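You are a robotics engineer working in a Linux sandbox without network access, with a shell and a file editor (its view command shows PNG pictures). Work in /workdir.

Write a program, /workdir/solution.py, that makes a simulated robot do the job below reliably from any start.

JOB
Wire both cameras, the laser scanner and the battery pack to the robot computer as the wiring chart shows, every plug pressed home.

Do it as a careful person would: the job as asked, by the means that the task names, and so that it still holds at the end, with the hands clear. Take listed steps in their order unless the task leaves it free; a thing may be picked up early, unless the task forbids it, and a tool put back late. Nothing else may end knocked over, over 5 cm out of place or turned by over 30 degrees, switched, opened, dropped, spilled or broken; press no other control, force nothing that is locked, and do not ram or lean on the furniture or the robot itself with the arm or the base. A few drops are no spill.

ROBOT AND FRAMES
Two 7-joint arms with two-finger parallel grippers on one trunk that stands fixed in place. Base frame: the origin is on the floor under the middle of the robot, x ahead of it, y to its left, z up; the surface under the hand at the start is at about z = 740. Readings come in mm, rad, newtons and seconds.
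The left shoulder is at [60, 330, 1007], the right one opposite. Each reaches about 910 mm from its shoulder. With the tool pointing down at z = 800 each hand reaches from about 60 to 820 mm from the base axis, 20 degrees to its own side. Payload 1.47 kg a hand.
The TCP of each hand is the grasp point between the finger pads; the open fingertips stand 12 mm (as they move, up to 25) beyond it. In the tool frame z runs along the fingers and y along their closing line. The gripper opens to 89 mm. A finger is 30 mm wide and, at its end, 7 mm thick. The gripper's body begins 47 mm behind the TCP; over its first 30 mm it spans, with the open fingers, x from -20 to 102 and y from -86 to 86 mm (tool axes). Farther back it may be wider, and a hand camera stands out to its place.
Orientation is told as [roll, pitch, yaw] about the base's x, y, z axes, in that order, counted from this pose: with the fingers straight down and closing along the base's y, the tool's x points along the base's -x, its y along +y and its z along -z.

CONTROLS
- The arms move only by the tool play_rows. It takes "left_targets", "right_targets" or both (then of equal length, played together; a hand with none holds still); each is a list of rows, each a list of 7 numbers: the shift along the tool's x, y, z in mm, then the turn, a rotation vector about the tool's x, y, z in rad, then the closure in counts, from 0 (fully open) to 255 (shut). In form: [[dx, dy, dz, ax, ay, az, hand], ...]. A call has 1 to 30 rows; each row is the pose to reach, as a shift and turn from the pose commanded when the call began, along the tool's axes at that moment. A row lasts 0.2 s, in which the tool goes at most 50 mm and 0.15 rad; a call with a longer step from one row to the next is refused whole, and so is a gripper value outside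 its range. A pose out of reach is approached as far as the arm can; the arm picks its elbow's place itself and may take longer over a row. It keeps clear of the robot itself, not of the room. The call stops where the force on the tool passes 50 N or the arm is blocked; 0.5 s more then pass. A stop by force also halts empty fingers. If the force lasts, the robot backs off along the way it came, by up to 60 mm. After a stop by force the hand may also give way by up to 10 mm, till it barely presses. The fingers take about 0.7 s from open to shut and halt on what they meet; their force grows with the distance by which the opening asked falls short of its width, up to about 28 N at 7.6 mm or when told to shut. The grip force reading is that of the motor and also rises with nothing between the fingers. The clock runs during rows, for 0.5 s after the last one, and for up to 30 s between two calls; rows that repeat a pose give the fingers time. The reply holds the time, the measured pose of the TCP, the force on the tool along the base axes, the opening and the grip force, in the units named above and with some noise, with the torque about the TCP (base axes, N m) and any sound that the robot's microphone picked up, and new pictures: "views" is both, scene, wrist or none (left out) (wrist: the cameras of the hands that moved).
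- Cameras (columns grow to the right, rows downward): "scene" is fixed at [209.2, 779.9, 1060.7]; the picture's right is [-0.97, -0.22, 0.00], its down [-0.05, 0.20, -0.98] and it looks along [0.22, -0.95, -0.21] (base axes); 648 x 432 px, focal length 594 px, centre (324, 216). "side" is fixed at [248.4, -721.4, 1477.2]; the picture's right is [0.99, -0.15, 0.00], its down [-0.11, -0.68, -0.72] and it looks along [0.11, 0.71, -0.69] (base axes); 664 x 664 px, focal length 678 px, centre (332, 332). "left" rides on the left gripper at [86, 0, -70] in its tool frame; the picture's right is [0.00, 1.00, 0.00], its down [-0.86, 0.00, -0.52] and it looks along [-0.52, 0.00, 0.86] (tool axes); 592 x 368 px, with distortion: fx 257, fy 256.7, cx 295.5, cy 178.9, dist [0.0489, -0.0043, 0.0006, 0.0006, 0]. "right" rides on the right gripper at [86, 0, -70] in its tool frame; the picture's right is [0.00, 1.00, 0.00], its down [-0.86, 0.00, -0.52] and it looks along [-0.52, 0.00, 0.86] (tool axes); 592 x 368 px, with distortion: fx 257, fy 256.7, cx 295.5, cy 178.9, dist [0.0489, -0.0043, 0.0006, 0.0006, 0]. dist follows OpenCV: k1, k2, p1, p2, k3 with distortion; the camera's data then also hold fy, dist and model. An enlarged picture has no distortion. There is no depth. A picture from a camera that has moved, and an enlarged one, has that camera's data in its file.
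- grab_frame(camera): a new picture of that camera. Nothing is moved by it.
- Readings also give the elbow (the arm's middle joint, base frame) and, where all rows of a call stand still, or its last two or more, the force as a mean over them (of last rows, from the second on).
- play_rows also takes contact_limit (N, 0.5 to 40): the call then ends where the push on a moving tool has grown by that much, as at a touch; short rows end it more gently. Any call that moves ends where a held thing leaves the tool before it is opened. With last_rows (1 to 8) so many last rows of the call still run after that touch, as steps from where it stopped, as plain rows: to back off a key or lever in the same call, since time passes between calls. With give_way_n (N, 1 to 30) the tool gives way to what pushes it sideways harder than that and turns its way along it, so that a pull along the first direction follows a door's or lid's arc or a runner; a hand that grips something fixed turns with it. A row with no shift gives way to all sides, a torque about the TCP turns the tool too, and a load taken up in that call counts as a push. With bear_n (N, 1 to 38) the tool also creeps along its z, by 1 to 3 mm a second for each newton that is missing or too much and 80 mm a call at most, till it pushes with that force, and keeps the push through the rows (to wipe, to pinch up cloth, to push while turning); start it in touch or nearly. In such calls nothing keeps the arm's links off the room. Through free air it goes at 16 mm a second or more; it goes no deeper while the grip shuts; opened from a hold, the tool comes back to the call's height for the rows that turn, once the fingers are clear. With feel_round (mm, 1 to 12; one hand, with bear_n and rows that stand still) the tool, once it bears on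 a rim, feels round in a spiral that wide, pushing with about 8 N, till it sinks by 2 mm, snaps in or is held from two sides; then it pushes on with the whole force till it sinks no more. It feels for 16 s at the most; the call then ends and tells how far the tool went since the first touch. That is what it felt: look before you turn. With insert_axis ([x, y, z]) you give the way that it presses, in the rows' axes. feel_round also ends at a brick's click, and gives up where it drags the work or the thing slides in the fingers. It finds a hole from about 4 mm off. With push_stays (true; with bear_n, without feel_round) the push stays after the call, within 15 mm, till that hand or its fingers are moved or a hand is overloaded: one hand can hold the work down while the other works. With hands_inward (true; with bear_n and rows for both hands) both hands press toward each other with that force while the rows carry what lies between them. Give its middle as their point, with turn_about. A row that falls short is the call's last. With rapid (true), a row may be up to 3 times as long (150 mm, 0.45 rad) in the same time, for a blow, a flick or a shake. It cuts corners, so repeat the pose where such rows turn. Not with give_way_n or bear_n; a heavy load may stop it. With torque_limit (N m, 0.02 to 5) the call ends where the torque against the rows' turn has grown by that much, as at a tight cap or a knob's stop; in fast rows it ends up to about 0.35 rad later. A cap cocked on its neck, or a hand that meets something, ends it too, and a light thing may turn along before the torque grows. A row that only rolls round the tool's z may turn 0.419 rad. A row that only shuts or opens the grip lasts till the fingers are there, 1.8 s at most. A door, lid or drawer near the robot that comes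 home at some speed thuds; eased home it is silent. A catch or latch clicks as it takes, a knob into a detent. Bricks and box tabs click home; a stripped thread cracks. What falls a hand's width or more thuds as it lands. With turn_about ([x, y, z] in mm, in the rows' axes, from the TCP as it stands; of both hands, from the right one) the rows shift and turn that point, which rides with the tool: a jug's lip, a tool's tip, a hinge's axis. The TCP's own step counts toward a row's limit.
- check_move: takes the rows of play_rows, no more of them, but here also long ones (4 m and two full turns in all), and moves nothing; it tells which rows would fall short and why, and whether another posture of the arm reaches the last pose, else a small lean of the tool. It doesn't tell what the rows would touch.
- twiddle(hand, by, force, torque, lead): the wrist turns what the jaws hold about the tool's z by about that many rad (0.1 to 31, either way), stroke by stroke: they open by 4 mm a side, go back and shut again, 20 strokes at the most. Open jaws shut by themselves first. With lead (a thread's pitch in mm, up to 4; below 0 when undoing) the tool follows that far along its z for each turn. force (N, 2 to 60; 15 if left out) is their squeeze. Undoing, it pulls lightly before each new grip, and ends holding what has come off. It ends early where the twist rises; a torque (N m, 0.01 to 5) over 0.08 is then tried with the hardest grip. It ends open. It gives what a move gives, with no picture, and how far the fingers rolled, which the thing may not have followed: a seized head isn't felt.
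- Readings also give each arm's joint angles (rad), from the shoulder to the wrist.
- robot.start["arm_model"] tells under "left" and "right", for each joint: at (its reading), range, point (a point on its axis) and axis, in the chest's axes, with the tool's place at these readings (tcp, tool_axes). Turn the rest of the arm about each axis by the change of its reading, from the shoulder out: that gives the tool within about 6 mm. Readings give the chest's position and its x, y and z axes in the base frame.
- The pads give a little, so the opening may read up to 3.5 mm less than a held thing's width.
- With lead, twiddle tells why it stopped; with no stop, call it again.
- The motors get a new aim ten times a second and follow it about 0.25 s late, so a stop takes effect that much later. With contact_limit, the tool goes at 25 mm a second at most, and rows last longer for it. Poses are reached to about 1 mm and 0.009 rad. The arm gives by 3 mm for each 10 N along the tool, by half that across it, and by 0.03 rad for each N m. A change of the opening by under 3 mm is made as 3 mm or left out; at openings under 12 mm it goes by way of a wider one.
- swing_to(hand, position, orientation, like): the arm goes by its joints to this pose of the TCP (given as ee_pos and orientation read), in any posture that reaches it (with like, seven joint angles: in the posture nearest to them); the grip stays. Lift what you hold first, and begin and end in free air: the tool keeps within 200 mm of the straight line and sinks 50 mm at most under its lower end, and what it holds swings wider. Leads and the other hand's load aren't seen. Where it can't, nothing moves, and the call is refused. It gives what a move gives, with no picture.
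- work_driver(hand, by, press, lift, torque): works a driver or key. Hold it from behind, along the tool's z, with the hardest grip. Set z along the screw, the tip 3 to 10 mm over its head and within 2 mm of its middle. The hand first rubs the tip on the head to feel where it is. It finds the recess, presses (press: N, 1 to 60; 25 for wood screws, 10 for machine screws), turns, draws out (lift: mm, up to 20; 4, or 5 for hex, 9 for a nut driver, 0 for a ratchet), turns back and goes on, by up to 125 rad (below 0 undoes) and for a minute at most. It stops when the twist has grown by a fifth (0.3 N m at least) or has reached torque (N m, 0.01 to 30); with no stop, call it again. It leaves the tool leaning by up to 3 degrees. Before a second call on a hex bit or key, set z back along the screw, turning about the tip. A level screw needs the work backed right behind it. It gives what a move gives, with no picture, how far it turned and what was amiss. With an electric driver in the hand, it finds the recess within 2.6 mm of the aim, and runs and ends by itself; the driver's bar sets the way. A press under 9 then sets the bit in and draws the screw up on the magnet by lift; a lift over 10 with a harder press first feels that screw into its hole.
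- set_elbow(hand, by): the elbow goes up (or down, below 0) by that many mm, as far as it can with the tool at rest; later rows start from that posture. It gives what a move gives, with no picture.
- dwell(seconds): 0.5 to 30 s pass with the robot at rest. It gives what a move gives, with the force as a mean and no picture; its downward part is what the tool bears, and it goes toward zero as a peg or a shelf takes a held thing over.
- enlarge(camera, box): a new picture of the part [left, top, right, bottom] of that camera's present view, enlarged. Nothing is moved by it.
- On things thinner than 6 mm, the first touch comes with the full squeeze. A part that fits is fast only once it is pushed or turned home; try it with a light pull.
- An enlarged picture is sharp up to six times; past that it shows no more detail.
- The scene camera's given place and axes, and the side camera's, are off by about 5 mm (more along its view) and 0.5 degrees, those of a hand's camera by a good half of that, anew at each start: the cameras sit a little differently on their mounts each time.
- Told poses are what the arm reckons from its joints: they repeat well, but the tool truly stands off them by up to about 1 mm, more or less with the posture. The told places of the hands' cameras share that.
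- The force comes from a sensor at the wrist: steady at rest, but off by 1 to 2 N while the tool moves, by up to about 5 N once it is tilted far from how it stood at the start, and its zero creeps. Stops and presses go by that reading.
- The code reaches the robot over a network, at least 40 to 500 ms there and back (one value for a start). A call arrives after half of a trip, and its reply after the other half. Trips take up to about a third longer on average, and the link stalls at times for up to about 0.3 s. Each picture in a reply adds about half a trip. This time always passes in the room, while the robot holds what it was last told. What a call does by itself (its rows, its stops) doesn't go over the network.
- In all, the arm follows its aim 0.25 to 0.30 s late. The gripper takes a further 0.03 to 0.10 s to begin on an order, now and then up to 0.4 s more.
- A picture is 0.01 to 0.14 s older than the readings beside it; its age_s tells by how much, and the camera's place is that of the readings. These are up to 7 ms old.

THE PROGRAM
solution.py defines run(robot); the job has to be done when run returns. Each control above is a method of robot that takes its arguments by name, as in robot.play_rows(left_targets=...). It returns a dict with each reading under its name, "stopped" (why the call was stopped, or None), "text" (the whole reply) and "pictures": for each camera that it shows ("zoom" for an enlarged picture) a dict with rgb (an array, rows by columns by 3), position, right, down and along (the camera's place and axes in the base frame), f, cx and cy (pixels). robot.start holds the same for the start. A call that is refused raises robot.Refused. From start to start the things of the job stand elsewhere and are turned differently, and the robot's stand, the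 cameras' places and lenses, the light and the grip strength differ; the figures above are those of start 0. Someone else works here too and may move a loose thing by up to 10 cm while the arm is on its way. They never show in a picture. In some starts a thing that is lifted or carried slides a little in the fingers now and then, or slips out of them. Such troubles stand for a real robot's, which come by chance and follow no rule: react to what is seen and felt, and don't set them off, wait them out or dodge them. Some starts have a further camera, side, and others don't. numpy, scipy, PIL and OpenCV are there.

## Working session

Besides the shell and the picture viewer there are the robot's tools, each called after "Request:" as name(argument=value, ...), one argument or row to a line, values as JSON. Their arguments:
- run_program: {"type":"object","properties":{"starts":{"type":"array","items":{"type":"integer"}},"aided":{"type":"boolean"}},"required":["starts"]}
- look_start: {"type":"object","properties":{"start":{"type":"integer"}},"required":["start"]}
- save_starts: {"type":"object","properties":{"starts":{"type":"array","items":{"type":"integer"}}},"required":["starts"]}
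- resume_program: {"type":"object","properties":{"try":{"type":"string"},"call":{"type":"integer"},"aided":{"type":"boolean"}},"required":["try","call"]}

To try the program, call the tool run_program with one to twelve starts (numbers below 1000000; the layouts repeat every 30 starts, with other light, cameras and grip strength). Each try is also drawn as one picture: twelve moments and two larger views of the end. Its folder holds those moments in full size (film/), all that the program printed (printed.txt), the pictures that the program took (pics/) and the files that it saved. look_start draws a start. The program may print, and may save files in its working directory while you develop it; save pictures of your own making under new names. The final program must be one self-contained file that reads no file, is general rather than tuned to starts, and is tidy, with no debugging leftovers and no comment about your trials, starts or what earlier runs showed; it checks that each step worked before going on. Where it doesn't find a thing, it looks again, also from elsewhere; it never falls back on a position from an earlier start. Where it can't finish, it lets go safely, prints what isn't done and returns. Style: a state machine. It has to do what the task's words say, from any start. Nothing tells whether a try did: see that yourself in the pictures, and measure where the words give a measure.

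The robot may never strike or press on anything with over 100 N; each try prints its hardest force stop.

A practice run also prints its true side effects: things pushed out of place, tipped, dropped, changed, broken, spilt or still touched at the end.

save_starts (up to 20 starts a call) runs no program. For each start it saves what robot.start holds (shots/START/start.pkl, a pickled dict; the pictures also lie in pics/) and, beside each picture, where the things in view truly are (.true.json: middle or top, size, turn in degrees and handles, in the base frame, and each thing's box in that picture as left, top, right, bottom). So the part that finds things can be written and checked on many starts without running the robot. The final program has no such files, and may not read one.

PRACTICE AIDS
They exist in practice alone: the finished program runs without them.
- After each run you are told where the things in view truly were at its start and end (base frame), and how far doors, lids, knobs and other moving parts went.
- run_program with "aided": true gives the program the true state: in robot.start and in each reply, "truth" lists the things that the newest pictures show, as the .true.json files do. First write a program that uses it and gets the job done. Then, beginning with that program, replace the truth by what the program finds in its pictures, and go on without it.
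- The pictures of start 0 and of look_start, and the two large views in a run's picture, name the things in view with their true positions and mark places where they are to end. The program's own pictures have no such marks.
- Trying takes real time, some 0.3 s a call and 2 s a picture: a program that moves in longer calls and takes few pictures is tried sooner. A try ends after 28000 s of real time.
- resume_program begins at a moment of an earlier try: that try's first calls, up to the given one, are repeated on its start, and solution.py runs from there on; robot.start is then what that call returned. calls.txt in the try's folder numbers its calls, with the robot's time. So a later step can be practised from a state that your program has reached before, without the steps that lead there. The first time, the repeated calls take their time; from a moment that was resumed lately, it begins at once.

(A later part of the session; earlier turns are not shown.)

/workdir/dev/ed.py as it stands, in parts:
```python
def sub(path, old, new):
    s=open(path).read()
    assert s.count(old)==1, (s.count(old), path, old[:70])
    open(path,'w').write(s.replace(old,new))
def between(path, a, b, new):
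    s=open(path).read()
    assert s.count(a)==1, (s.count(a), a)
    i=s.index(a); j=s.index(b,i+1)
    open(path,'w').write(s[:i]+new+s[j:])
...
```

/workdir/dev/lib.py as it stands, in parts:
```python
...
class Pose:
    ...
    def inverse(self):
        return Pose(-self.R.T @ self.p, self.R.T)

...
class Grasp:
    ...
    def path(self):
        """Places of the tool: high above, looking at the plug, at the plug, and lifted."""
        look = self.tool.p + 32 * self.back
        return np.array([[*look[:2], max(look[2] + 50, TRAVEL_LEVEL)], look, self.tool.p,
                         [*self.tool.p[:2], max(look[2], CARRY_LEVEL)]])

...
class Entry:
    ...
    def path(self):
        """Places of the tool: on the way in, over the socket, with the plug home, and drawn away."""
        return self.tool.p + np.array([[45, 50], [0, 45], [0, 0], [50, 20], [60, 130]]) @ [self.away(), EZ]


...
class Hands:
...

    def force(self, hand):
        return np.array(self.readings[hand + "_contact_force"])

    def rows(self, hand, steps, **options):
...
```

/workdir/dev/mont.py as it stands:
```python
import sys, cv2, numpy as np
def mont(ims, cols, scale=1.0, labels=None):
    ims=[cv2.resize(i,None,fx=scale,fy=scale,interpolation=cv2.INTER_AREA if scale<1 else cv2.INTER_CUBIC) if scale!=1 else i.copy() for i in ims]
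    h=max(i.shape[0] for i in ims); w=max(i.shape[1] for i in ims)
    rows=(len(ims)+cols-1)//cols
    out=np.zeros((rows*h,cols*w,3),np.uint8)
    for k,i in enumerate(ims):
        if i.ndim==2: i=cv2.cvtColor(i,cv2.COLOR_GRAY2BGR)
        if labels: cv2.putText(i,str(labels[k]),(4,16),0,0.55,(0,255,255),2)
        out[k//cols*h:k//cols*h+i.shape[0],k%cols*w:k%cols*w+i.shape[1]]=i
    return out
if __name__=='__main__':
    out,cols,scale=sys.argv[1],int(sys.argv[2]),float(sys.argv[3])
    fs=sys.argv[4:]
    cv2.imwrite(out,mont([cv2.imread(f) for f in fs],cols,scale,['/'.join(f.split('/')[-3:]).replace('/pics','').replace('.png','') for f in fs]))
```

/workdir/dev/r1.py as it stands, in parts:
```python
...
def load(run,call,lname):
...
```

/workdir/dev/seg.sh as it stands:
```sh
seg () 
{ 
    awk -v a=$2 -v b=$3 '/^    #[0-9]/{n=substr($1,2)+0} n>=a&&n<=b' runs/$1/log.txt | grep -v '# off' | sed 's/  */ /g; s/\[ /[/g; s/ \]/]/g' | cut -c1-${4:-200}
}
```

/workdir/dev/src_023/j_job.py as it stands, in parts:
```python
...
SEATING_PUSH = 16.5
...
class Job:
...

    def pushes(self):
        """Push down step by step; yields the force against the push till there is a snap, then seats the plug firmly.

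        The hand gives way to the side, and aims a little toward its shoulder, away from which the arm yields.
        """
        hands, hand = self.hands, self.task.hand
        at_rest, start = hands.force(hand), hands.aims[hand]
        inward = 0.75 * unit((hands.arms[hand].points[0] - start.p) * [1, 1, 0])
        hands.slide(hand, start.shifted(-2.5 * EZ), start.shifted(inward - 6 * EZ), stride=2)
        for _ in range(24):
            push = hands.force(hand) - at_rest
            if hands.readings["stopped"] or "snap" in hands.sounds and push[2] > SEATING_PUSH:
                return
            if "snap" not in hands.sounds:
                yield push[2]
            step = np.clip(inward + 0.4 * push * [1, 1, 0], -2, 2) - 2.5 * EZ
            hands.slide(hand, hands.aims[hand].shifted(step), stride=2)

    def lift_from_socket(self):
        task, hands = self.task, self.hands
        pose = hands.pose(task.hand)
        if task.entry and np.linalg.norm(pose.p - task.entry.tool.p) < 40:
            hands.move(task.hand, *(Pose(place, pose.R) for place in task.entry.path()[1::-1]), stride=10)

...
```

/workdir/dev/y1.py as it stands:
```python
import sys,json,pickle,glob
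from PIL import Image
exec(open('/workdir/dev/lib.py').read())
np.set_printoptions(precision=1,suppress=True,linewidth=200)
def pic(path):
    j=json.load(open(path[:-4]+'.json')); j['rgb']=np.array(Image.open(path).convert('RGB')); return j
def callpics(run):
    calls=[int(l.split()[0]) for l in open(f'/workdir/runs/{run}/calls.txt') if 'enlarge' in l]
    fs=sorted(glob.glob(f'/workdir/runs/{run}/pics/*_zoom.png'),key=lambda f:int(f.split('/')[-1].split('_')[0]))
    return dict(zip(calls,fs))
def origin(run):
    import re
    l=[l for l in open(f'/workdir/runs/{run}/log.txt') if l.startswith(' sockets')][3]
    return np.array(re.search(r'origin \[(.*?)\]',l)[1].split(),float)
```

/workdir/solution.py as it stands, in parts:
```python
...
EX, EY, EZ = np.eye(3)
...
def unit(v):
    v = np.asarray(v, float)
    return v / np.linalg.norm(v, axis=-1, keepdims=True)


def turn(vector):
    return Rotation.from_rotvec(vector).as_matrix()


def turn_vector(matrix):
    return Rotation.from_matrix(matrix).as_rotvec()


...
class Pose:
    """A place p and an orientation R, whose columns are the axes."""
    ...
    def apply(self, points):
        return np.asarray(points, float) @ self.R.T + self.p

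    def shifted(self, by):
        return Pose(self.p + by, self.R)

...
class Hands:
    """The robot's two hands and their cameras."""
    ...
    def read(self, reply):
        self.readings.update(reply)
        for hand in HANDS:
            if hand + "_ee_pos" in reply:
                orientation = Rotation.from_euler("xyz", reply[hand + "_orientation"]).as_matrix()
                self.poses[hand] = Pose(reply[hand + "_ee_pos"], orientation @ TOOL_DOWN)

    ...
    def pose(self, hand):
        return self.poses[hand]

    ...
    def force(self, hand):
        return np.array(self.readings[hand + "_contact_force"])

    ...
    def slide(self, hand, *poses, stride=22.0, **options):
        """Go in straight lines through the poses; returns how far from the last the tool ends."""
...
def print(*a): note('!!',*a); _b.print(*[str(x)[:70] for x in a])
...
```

```bash
cd /workdir && . dev/seg.sh; seg 024_start87 172 196 190 | head -40; echo; seg 024_start81 82 102 190 | head -32; ls runs/024_start81 | grep d01 | tr '\n' ' '; cat dev/r1.py | head -40
```

```text
 #172 swing l t246 p[533.7 270.3 853.6] q[2.3 -0.8 -1.7 2.2 -1.4 1.5 -2.1] F[0.9 -0.5 -1.8] M[20. 4. 11.] gap19.9 
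 #173 swing l t248 p[539.9 250.6 855.8] q[2.2 -0.7 -1.6 2.4 -1.8 1.3 -1.5] F[1.6 -0.7 -2.4] M[20. -4. 19.] gap19.9 
 #174 swing l t249 p[545.8 230.4 858.] q[2. -0.7 -1.6 2.5 -2.1 1.1 -1.] F[1.7 -0.5 -2.6] M[13. -14. 13.] gap19.9 
 #175 play_ l t251 p[589.2 243.2 852.5] q[2.1 -0.8 -1.8 2.4 -2.2 1.1 -1.] F[1.8 -0.4 -2.9] M[13. -18. 11.] gap19.9 
 sockets 1 origin [624.9 121.9 0.6] LASER[0.1 -0.3 -0.]
 entry head0 away [-1. -0.3] cost0.0
 #177 play_ l t252 p[589.1 242.8 836.7] q[2.1 -0.8 -1.8 2.4 -2.2 1.1 -1.] F[1.6 -0.6 -2.5] M[11. -14. 15.] gap19.9 
 held p[-0.4 -0. 27.5] lean54.6 yaw0.1 roll17.1 area 50 gap 19.9 [0.54] d032
 #179 play_ l t254 p[589.2 243.4 831.] q[2.2 -0.8 -1.8 2.4 -2.3 1.1 -1.] F[1.9 -0.7 -2.4] M[14. -11. 16.] gap19.9 
 #180 play_ l t256 p[589.3 242.8 823.6] q[2.2 -0.8 -1.9 2.4 -2.3 1.1 -1.] F[1.6 -0.6 -2.2] M[12. -10. 15.] gap19.9 
 #181 play_ l t258 p[588.7 243.1 817.8] q[2.2 -0.8 -1.9 2.4 -2.3 1.1 -1.] F[1.4 -0.1 -0.4] M[19. -21. 17.] gap19.6 
 #182 play_ l t259 p[588.2 243.2 816.8] q[2.2 -0.8 -1.9 2.4 -2.3 1.1 -1.] F[1.2 0.7 1.8] M[19. -22. 16.] gap19.6 
 #183 play_ l t260 p[587.8 243.3 816.2] q[2.2 -0.8 -1.9 2.4 -2.3 1.1 -1.] F[2. 0.1 4.7] M[21. -29. 14.] gap19.6 
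 #184 play_ l t262 p[587.7 243.5 815.4] q[2.2 -0.8 -1.9 2.4 -2.3 1.1 -1.] F[0.7 0.8 8.3] M[28. -34. 14.] gap19.6 
 #185 play_ l t263 p[587.6 243.3 813.6] q[2.2 -0.8 -1.9 2.4 -2.3 1.1 -1.] F[2.9 -0.3 8.6] M[22. -39. 2.] gap19.6 
 #186 play_ l t265 p[587.4 243.2 813.4] q[2.2 -0.8 -1.9 2.4 -2.3 1.1 -1.] F[0.4 0.8 14.1] M[29. -47. 0.] gap19.6 
 #187 play_ l t266 p[587.4 243.6 813.2] q[2.2 -0.8 -1.9 2.4 -2.3 1.1 -0.9] F[1.6 -0.2 16.9] M[29. -53. -2.] gap19.6 
 press 1 back_out at [0. 0.3 2.5] 3.3@2 4.2@4 4.7@7 5.4@10 7.2@11 7.2@16 7.3@19 end [0.5 -0.8] [-0.1 -0.4]
 #188 play_ l t268 p[586.4 245. 815.5] q[2.2 -0.8 -1.9 2.4 -2.3 1.1 -1.] F[4.7 -0.4 -14.3] M[4. 4. -4.] gap19.6 
 #189 play_ l t270 p[588.8 242.3 830.4] q[2.2 -0.8 -1.9 2.4 -2.3 1.1 -1.] F[1.7 -0.6 -2.8] M[14. -19. 15.] gap17.3 
!! back_out: the left hand ended 8 mm short (None)
 #190 play_ l t272 p[546.5 229. 864.8] q[2. -0.7 -1.6 2.6 -2.2 1.1 -0.9] F[2.1 -0.7 -2.9] M[15. -17. 17.] gap17.3 
 #191 play_ l t274 p[546.7 229.8 858.3] q[2.1 -0.7 -1.7 2.6 -2.2 1.1 -0.9] F[1.7 -0.6 -2.7] M[14. -18. 15.] gap17.3 
 #192 swing l t276 p[524.2 201.6 855.1] q[2.4 -0.7 -1.7 2.2 -1.5 1.4 -1.4] F[1.2 -0.7 -2.3] M[23. -1. 14.] gap17.3 
 #193 swing l t277 p[500.4 171.9 852.1] q[2.7 -0.8 -1.9 1.8 -1. 1.6 -1.9] F[0.7 0.2 -1.] M[3. 8. 5.] gap17.3 
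 #194 swing l t279 p[477. 143.3 850.1] q[2.8 -0.9 -2. 1.5 -0.5 1.7 -2.6] F[0.5 1.1 -0.1] M[-14. 4. 12.] gap17.3 
 #195 play_ l t280 p[476.7 143.4 797.3] q[2.8 -1. -2.1 1.6 -0.6 1.7 -2.6] F[0.6 1.1 -0.3] M[-14. 5. 13.] gap17.3 
 #196 play_ l t282 p[477. 143.7 772.5] q[2.8 -1.1 -2.1 1.6 -0.6 1.6 -2.6] F[0.6 1.2 -0.1] M[-14. 4. 13.] gap17.3 
#196 DONE lay_down

 #82 play_ r t98 p[314.4 -214.5 1061.7] q[1.1 -1. -0.8 2.5 0. 1.4 -2.7] F[0.4 0.2 0.2] M[-2. 3. 6.] gap25.9 
 #83 swing r t100 p[332.2 -109.7 985.] q[0.9 -0.2 -0.1 2.2 -0.1 1.4 -2.6] F[0. 0.3 0.1] M[-2. -1. 1.] gap25.9 
 #84 swing r t101 p[349.8 -4.8 909.9] q[0.6 0.6 0.4 1.5 -0.3 1.8 -2.7] F[-0.1 0.2 0.3] M[4. -3. 1.] gap25.9 
 #85 play_ r t103 p[349.5 -5.6 803.4] q[0.6 0.7 0.4 1.6 -0.3 1.6 -2.6] F[-0.4 0.2 0.6] M[4. -6. 5.] gap25.9 
 close p[-117. -99. 749.6] d[-71 -68 -15] roll90 cost4.7 (1, 45) p[-5.3 0. 29.3] lean45.0 yaw0.0 roll70.0 [0.97] d016
 #87 play_ r t105 p[356.3 -9.3 786.8] q[0.6 0.7 0.4 1.6 -0.4 1.6 -2.6] F[-0.3 0.5 0.6] M[1. -5. 5.] gap25.9 
 #88 play_ r t107 p[361.7 -11. 773.6] q[0.6 0.8 0.4 1.6 -0.4 1.5 -2.6] F[-0.3 0.2 0.7] M[4. -6. 4.] gap25.9 
 #89 play_ r t108 p[361.7 -11. 773.5] q[0.6 0.8 0.4 1.6 -0.4 1.5 -2.6] F[-0.3 0.2 0.6] M[5. -5. 4.] gap12.2 
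 #90 play_ r t110 p[361.4 -11.5 850.2] q[0.6 0.6 0.4 1.6 -0.3 1.7 -2.7] F[-0.3 0.1 0.2] M[3. -4. 2.] gap12.2 
 held p[-5.5 -0.1 29.1] lean45.8 yaw-0.1 roll-89.7 area 62 gap 12.2 [0.89] d017
 #92 swing r t112 p[390. -13.1 854.2] q[0.4 0.2 0.5 2.2 -0.7 1. -2.3] F[-0.1 0.1 0.] M[-1. 1. 1.] gap12.2 
 #93 swing r t114 p[418.1 -13.8 858.1] q[0.4 0. 0.4 2.5 -1.5 0.4 -1.8] F[0.2 -0.1 0.1] M[0. 8. 3.] gap12.2 
 #94 swing r t116 p[446.5 -14.7 862.7] q[-0.8 0.5 1.3 2.4 -2.6 0.2 -1.4] F[0.4 -0.2 0.1] M[0. 6. 6.] gap12.2 
 #95 swing r t118 p[475. -14.9 866.5] q[-0.1 0.6 0.4 1.8 -2.3 -0.7 -2.] F[0.5 0.2 0.2] M[-6. 5. 8.] gap12.2 
 #96 play_ r t120 p[473.7 29.3 861.8] q[0. 0.7 0.4 1.7 -2.3 -0.7 -1.9] F[0.4 0. 0.2] M[-3. 4. 6.] gap12.2 
 sockets 0 origin [474.2 72.2 -1.4]
 entry head0 away [0. -1.] cost4.3
 #98 play_ r t121 p[474. 29.5 845.7] q[0. 0.7 0.4 1.7 -2.3 -0.7 -2.] F[0.4 0. 0.2] M[-4. 4. 7.] gap12.2 
 held p[-5.8 0.3 28.8] lean45.3 yaw-1.0 roll89.8 area 69 gap 12.2 [0.57] d018
 #100 play_ r t122 p[474.8 29.3 840.3] q[0. 0.7 0.4 1.7 -2.3 -0.7 -2.] F[0.5 0.1 0.3] M[-5. 4. 8.] gap12.2 
 #101 play_ r t124 p[474.6 29.3 832.2] q[0. 0.8 0.4 1.7 -2.3 -0.7 -2.] F[0.2 -0.1 0.4] M[-4. 1. 4.] gap12.2 
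 #102 play_ r t125 p[474.7 29.4 831.2] q[0. 0.8 0.4 1.7 -2.3 -0.7 -2.] F[-0.3 -1.6 9.2] M[6. 4. 6.] gap12.2 
d010_far.jpg d011_close.jpg d012_held.jpg d013_held.jpg d014_far.jpg d015_far.jpg d016_close.jpg d017_held.jpg d018_held.jpg d019_held.jpg from y1 import *
import time
class FH:
    def __init__(s,st,q): s.arms={h:Arm(st,h) for h in HANDS}; s.q=q; s.hubs={h:[np.array(st[h+'_joint angles']),*HUBS] for h in HANDS}
    def joints(s,h): return s.q[h]
def load(run,call,lname):
    st=int(run.split('start')[1]); start=pickle.load(open(f'/workdir/shots/{st%30}/start.pkl','rb'))
    d=pickle.load(open(f'/workdir/runs/{run}/p{call:03d}_{lname}.pkl','rb'))
    J=Job.__new__(Job); J.hands=FH(start,d['q']); J.rig=Rig(d['origin']); J.rig.__dict__.update(pickle.load(open(f'/workdir/runs/{run}/rig.pkl','rb')))
    J.home=d['home']; J.lead=[l for l in LEADS if l.name==lname][0]; J.plugs={J.lead:[(Pose(p,R),n) for p,R,n in d['plugs']]}
    J.pinched=[]; J.hitches,J.tries,J.presses=Counter(),Counter(),Counter(); J.task=None
    cp=callpics(run); wide=[]
    for c in sorted(cp):
        if c<=call:
            j=json.load(open(cp[c][:-4]+'.json'))
            if j['f']<450 and j['position'][2]>1040: wide.append(c)
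    def V(c):
        p=pic(cp[c]); return View(p,J.rig.mount_error('left' if p['position'][1]>J.rig.origin[1] else 'right'))
    J.wide=[V(c) for c in wide[-4:]]; J.views=J.wide[-2:]; J.calls=wide[-4:]
    return J
if __name__=='__main__':
    J=load('018_start51',291,'purple'); print(J.calls,[v.camera.p-J.rig.origin for v in J.wide]); J.views=J.wide[:2]
    L=J.lead; G=J.ground(J.views); a=J.anchor()
    spots=[(unrolled(L,p).shifted(-b*p.R[:,0]),L.half[2]) for p,_ in J.plugs[L] for b in (0,18)]+[(s,CORD_RADIUS) for s in cord_spots(J.wide,L,J.rig.origin,a)]
    for s,r in spots:
        op=pinches(L,s,r,a,np.clip(np.linalg.norm(s.p-a),110,natural_reach(L)),G)
        print(s.p-J.rig.origin,s.R[:,0].round(2),[round(float(g.cost)) for g in op],[[round(p.cost) for p in Planner(J.hands,h,G).grasp_plans(op,J.leash())] for h in HANDS])
    ims=[]
    for v in J.wide:
        im=v.rgb[:,:,::-1].copy()
        for s,r in spots: cv2.line(im,*[tuple(int(x) for x in v.project(s.apply([k,0,0]))) for k in (-5,5)],(0,255,255),1)
        ims.append(im)
    cv2.imwrite('/tmp/m.jpg',np.vstack([np.hstack(ims[:2]),np.hstack(ims[2:])]))
```

```bash
cd /workdir && R=runs/024_start81; ls $R/pics | sed -n 20,50p | tr '\n' ' '; python dev/mont.py /tmp/m.jpg 3 0.8 $R/d017_held.jpg $R/d018_held.jpg $R/d019_held.jpg $R/d020_held.jpg runs/024_start87/d031_held.jpg runs/024_start87/d032_held.jpg; grep -A3 "^ held" $R/log.txt | grep "^ held" | sed -n 3,9p
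```

```text
030_zoom.png 035_zoom.json 035_zoom.png 037_zoom.json 037_zoom.png 038_zoom.json 038_zoom.png 039_zoom.json 039_zoom.png 040_zoom.json 040_zoom.png 041_zoom.json 041_zoom.png 042_zoom.json 042_zoom.png 043_zoom.json 043_zoom.png 044_zoom.json 044_zoom.png 046_zoom.json 046_zoom.png 047_zoom.json 047_zoom.png 048_zoom.json 048_zoom.png 057_zoom.json 057_zoom.png 063_zoom.json 063_zoom.png 068_zoom.json 068_zoom.png  held p[-5.5 -0.1 29.1] lean45.8 yaw-0.1 roll-89.7 area 62 gap 12.2 [0.89]  d017
 held p[-5.8  0.3 28.8] lean45.3 yaw-1.0 roll89.8 area 69 gap 12.2 [0.57]  d018
 held p[-5.8  0.1 28.9] lean45.4 yaw-0.3 roll89.7 area 60 gap 12.2 [0.59]  d019
 held p[-5.9  0.3 28.8] lean45.1 yaw-1.2 roll-88.9 area 69 gap 12.2 [0.54]  d020
 held p[-5.9  0.2 28.9] lean44.9 yaw-0.5 roll89.5 area 69 gap 12.2 [0.76]  d021
 held p[-3.8 -0.1 27.8] lean45.1 yaw-0.1 roll1.1 area 54 gap 17.3 [0.55]  d025
 held p[-3.9 -0.1 27.9] lean45.1 yaw-0.1 roll1.1 area 53 gap 17.3 [0.59]  d026
```

View /tmp/m.jpg

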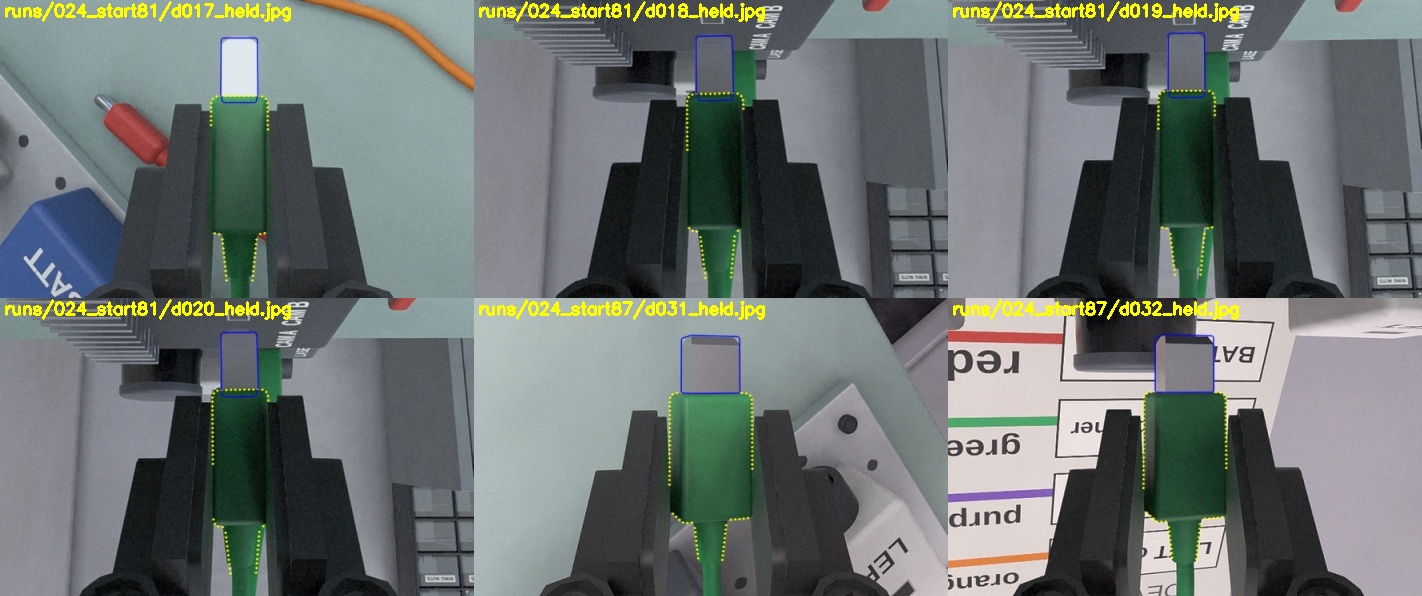

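```bash
cd /workdir && cat dev/x2.py | head -40; head -3 runs/022_start70/printed.txt | cut -c1-200; sed -n 222,236p runs/024_start89/calls.txt | cut -c1-150
```

```text
# experiment: map the hole, then press in steps
BUDGET=(135,600)
_mode={}
def pick_styles(second):
    return STYLES if second else {k:v for k,v in STYLES.items() if k[0]==_mode['flip']}
def _F(s): return np.array(s.hands.readings[s.task.hand+'_contact_force'])
def probe(s):
    k=s.task
    if s.home: raise OutOfBudget()
    def line(axis,base,offs):
        d=[]
        for o in offs:
            d.append(s.peck(base+o*axis)); e=s.hands.pose(k.hand).p-s.aim(0).p
            note(f'  peck {o:+.1f} at{e[:2]} depth {d[-1]:.1f} F{_F(s)}')
        d=np.array(d); hit=d>d.max()-1.0
        note(' LINE',k.lead.name,k.grasp.style,axis,offs[0],d.round(1)); return base+axis*offs[hit].mean()
    b=line(EX,np.zeros(3),np.arange(-3,3.1,0.6)); b=line(EY,b,np.arange(-2,2.1,0.5)); note(' best',b)
    s.peck(b); s.measure_hold(); return s.press
def press(s):
    k=s.task; H=s.hands; f0=_F(s)
    for i in range(14):
        r=H.rows(k.hand,[[*(H.pose(k.hand).R.T@[0,0,-0.7*j]),0,0,0] for j in (1,2)])
        e=H.pose(k.hand).p-s.aim(0).p; note(f'  push at{e} F{_F(s)}','SNAP' if 'snap' in r['text'] else '',r['stopped'] or '')
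        if 'snap' in r['text'] or _F(s)[2]>36 or r['stopped']: break
    s.measure_hold(); return s.release
Job.probe=probe; Job.press=press
_main=main
def main(robot):
    o=find_rig([View(robot.start['pictures'][h]) for h in HANDS]); i=int(_os.getcwd().split('start')[-1].split('_')[0]) if 'start' in _os.getcwd() else 0
    note(_os.getcwd(),i); _mode['flip']=1 if i%2 else -1
    g=globals(); n=(i//2)%4; first=LEADS[n]; Job.loose_leads0=Job.loose_leads
    pt=Job.plan_task; Job.plan_task=lambda s,lead,views: pt(s,first,views)
    _main(robot)
d1.5 z806.9 F9.7 gap11.5 
d1.5 z806.9 F7.1 gap11.5 
d0.8 z806.9 F5.9 gap11.5 
222 338.5 s enlarge
223 340.2 s play_rows
224 341.7 s play_rows
225 343.5 s play_rows
226 345.0 s play_rows
227 346.4 s play_rows
228 347.9 s play_rows
229 349.3 s play_rows
230 350.8 s play_rows
231 352.3 s play_rows
232 353.7 s play_rows
233 355.1 s play_rows
234 355.4 s enlarge
235 356.8 s play_rows
236 358.9 s play_rows
```

```bash
cd /workdir && cat > dev/z1.py <<'E'

# experiment: push with a give in twist
import pickle
np.set_printoptions(precision=2,suppress=True,linewidth=200)
def resume_hands(robot,layout):
    st=pickle.load(open(f'/workdir/shots/{layout}/start.pkl','rb'))
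    class R:
        start=st; Refused=robot.Refused
        def __getattr__(s,n): return getattr(robot,n)
    H=Hands(R()); H.read({k:v for k,v in robot.start.items() if k!='pictures'}); H.aims=dict(H.poses); return H
def run(robot):
    H=resume_hands(robot,LAYOUT); hand=HAND; H.counts[hand]=255
    M=lambda: np.array(H.readings[hand+'_moment'])
    F0,M0=np.array(REST[0]),np.array(REST[1]); z0=H.pose(hand).p[2]; R0=H.pose(hand).R
    H.aims[hand]=H.pose(hand)
    inward=0.75*unit((H.arms[hand].points[0]-H.pose(hand).p)*[1,1,0])
    H.slide(hand,H.pose(hand).shifted(-2.5*EZ),H.pose(hand).shifted(inward-6*EZ),stride=2)
    for k in range(16):
        push=H.force(hand)-F0; r=H.pose(hand).R@HELD
        twist=(M()-M0-np.cross(r/1000,push))[2]
        print(f'{z0-H.pose(hand).p[2]:.1f} F{push.round(1)} tw{twist:.2f} rot{turn_vector(H.pose(hand).R@R0.T)*1000//1}',H.sounds)
        if 'snap' in H.sounds or push[2]>32: break
        step=np.clip(inward+0.4*push*[1,1,0],-2,2)-2.5*EZ
        T=turn(np.clip(GAIN*twist,-0.04,0.04)*EZ); a=H.aims[hand]; c=a.apply(HELD)
        H.slide(hand,Pose(c+T@(a.p-c)+step,T@a.R),stride=2)
E
(cat src/[a-y]_*.py dev/z1.py; echo "LAYOUT,HAND,HELD,REST,GAIN=29,'right',np.array([-8,0,27.2]),([-0.4,-0.3,0.5],[0.03,0.01,0.02]),0.2") > solution.py
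```

```text
(no output)
```

Request:
resume_program(
  try="024_start89",
  call=224,
)

```text
start 89: the program ran to its end; ended at 352 s after 7 calls; force stops 0; side effects: rig purple b is still touched; picture: runs/025_start89/film.png
truly, at the start (base frame, mm): green lead middle [444.0, 80.0, 743.0]; green plug middle [469.0, 246.0, 746.0], turned -9.0 degrees; green plug middle [419.0, -85.0, 746.0], turned -9.0 degrees; red lead middle [471.0, -18.0, 743.0]; red plug middle [472.0, 128.0, 746.0], turned -1.0 degrees; red plug middle [469.0, -163.0, 746.0], turned -1.0 degrees; orange lead middle [376.0, -66.0, 743.0]; orange plug middle [409.0, 116.0, 745.0], turned -9.0 degrees; orange plug middle [343.0, -248.0, 745.0], turned -9.0 degrees; purple lead middle [368.0, -50.0, 744.0]; purple plug middle [324.0, 149.0, 745.0], turned 6.0 degrees; purple plug middle [424.0, -247.0, 745.0], turned 11.0 degrees; drive unit middle [388.0, -332.0, 771.0], turned -90.0 degrees; battery middle [495.0, -330.0, 751.0], turned -86.0 degrees; drive unit middle [388.0, -418.0, 771.0], turned -90.0 degrees; motor board middle [495.0, -410.0, 751.0], turned -93.0 degrees
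truly, at the end (base frame, mm): green lead middle [586.0, 81.0, 878.0]; green plug middle [561.0, 150.0, 790.0], turned 91.0 degrees; green plug middle [575.0, 4.0, 800.0], turned -89.0 degrees; red lead middle [576.0, -77.0, 879.0]; red plug middle [575.0, -32.0, 802.0], turned 59.0 degrees; red plug middle [564.0, -106.0, 796.0], turned -89.0 degrees; orange lead middle [376.0, -66.0, 743.0]; orange plug middle [409.0, 116.0, 745.0], turned -9.0 degrees; orange plug middle [343.0, -248.0, 745.0], turned -9.0 degrees; purple lead middle [513.0, -61.0, 804.0]; purple plug middle [382.0, 77.0, 746.0], turned 50.0 degrees; purple plug middle [588.0, -183.0, 803.0], turned -89.0 degrees; battery middle [495.0, -330.0, 751.0], turned -86.0 degrees; top deck middle [605.0, -370.0, 748.0], turned -88.0 degrees; drive unit middle [388.0, -332.0, 771.0], turned -90.0 degrees; motor board middle [495.0, -410.0, 751.0], turned -93.0 degrees
3.5 F[-0.5  0.3  3.3] tw0.02 rot[ 1. -7.  2.] set()
4.4 F[-0.1 -0.5  6.1] tw-0.02 rot[  3. -16.   8.] set()
5.1 F[ 0.1 -0.1  8.6] tw-0.01 rot[  5. -21.   7.] set()
5.3 F[-1.2 -0.5 12.6] tw-0.04 rot[  4. -25.   4.] set()
6.8 F[ 0.  -0.3 12.5] tw-0.02 rot[  7. -28.  -7.] set()
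7.3 F[ 1.2  0.6 14.8] tw-0.05 rot[  3. -30.  -8.] set()
11.3 F[ 2.   0.3 13.2] tw-0.01 rot[  6. -28. -16.] {'snap'}
```

```bash
cd /workdir && sed -i 's/0.02\]),0.2$/0.02]),0.0/' solution.py && tail -1 solution.py
```

```text
LAYOUT,HAND,HELD,REST,GAIN=29,'right',np.array([-8,0,27.2]),([-0.4,-0.3,0.5],[0.03,0.01,0.02]),0.0
```

Request:
resume_program(
  try="024_start89",
  call=224,
)

```text
start 89: the program ran to its end; ended at 355 s after 9 calls; force stops 0; side effects: rig purple b is still touched; picture: runs/026_start89/film.png
truly, at the start (base frame, mm): green lead middle [444.0, 80.0, 743.0]; green plug middle [469.0, 246.0, 746.0], turned -9.0 degrees; green plug middle [419.0, -85.0, 746.0], turned -9.0 degrees; red lead middle [471.0, -18.0, 743.0]; red plug middle [472.0, 128.0, 746.0], turned -1.0 degrees; red plug middle [469.0, -163.0, 746.0], turned -1.0 degrees; orange lead middle [376.0, -66.0, 743.0]; orange plug middle [409.0, 116.0, 745.0], turned -9.0 degrees; orange plug middle [343.0, -248.0, 745.0], turned -9.0 degrees; purple lead middle [368.0, -50.0, 744.0]; purple plug middle [324.0, 149.0, 745.0], turned 6.0 degrees; purple plug middle [424.0, -247.0, 745.0], turned 11.0 degrees; drive unit middle [388.0, -332.0, 771.0], turned -90.0 degrees; battery middle [495.0, -330.0, 751.0], turned -86.0 degrees; drive unit middle [388.0, -418.0, 771.0], turned -90.0 degrees; motor board middle [495.0, -410.0, 751.0], turned -93.0 degrees
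truly, at the end (base frame, mm): green lead middle [586.0, 81.0, 878.0]; green plug middle [561.0, 150.0, 790.0], turned 91.0 degrees; green plug middle [575.0, 4.0, 800.0], turned -89.0 degrees; red lead middle [576.0, -77.0, 879.0]; red plug middle [575.0, -32.0, 802.0], turned 59.0 degrees; red plug middle [564.0, -106.0, 796.0], turned -89.0 degrees; orange lead middle [376.0, -66.0, 743.0]; orange plug middle [409.0, 116.0, 745.0], turned -9.0 degrees; orange plug middle [343.0, -248.0, 745.0], turned -9.0 degrees; purple lead middle [513.0, -60.0, 804.0]; purple plug middle [382.0, 77.0, 746.0], turned 50.0 degrees; purple plug middle [588.0, -183.0, 802.0], turned -89.0 degrees; battery middle [495.0, -330.0, 751.0], turned -86.0 degrees; top deck middle [605.0, -370.0, 748.0], turned -88.0 degrees; drive unit middle [388.0, -332.0, 771.0], turned -90.0 degrees; motor board middle [495.0, -410.0, 751.0], turned -93.0 degrees
3.5 F[-0.7  0.4  3. ] tw0.01 rot[ 1. -7.  2.] set()
4.4 F[-0.7 -0.8  6.7] tw-0.00 rot[  1. -16.   0.] set()
4.9 F[ 0.3 -0.1  8.8] tw-0.02 rot[  2. -21.   1.] set()
5.2 F[-1.1  0.  12.2] tw-0.08 rot[  3. -25.  -1.] set()
6.4 F[-0.5 -0.5 14.1] tw-0.09 rot[  2. -30.  -4.] set()
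7.1 F[ 0.5  0.3 16.6] tw-0.13 rot[  4. -37.  -3.] set()
7.6 F[ 1.4 -0.1 19.5] tw-0.13 rot[  5. -42.  -3.] set()
8.1 F[-0.4 -0.6 22.9] tw-0.15 rot[  2. -45.  -6.] set()
12.3 F[ 1.8  1.  19.9] tw-0.04 rot[  4. -42.   1.] {'snap'}
```

```bash
cd /workdir && cat dev/ed.py && python - <<'E'
import sys; sys.path.insert(0,'dev')
from ed import *

sub(H,'''    def force(self, hand):
        return np.array(self.readings[hand + "_contact_force"])
''','''    def load(self, hand):
        """The force on the tool, and the torque about it in N m."""
        return np.array([self.readings[hand + "_contact_force"], self.readings[hand + "_moment"]])
''')

between(J,'    def pushes(self):','    def lift_from_socket(self):','''    def pushes(self):
        """Push down step by step; yields the force against the push till there is a snap, then seats the plug firmly.

        The hand gives way to the side and to a twist, either of which would jam the plug.
        It aims a little toward its shoulder, away from which the arm yields.
        """
        hands, hand, held = self.hands, self.task.hand, self.task.held
        at_rest, start = hands.load(hand), hands.aims[hand]
        inward = 0.75 * unit((hands.arms[hand].points[0] - start.p) * [1, 1, 0])
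        hands.slide(hand, start.shifted(-2.5 * EZ), start.shifted(inward - 6 * EZ), stride=2)
        for _ in range(24):
            push, torque = hands.load(hand) - at_rest
            if hands.readings["stopped"] or "snap" in hands.sounds and push[2] > SEATING_PUSH:
                return
            if "snap" not in hands.sounds:
                yield push[2]
            plug = hands.aims[hand] * held
            twist = torque[2] - np.cross(plug.p - hands.aims[hand].p, push)[2] / 1000
            step = np.clip(inward + 0.4 * push * [1, 1, 0], -2, 2) - 2.5 * EZ
            plug = Pose(plug.p + step, turn(np.clip(0.2 * twist, -0.03, 0.03) * EZ) @ plug.R)
            hands.slide(hand, plug * held.inverse(), stride=2)

''')
E
grep -n "def pushes" -A3 src/j_job.py; grep -n "def lift_from_socket" src/j_job.py
```

```text
def sub(path, old, new):
    s=open(path).read()
    assert s.count(old)==1, (s.count(old), path, old[:70])
    open(path,'w').write(s.replace(old,new))
def between(path, a, b, new):
    s=open(path).read()
    assert s.count(a)==1, (s.count(a), a)
    i=s.index(a); j=s.index(b,i+1)
    open(path,'w').write(s[:i]+new+s[j:])
J,G,F,H,C,E,D='src/j_job.py','src/g_plan.py','src/f_plug.py','src/h_hands.py','src/c_arm.py','src/e_rig.py','dev/dbg.py'
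270:    def pushes(self):
271-        """Push down step by step; yields the force against the push till there is a snap, then seats the plug firmly.
272-
273-        The hand gives way to the side and to a twist, either of which would jam the plug.
292:    def lift_from_socket(self):
```

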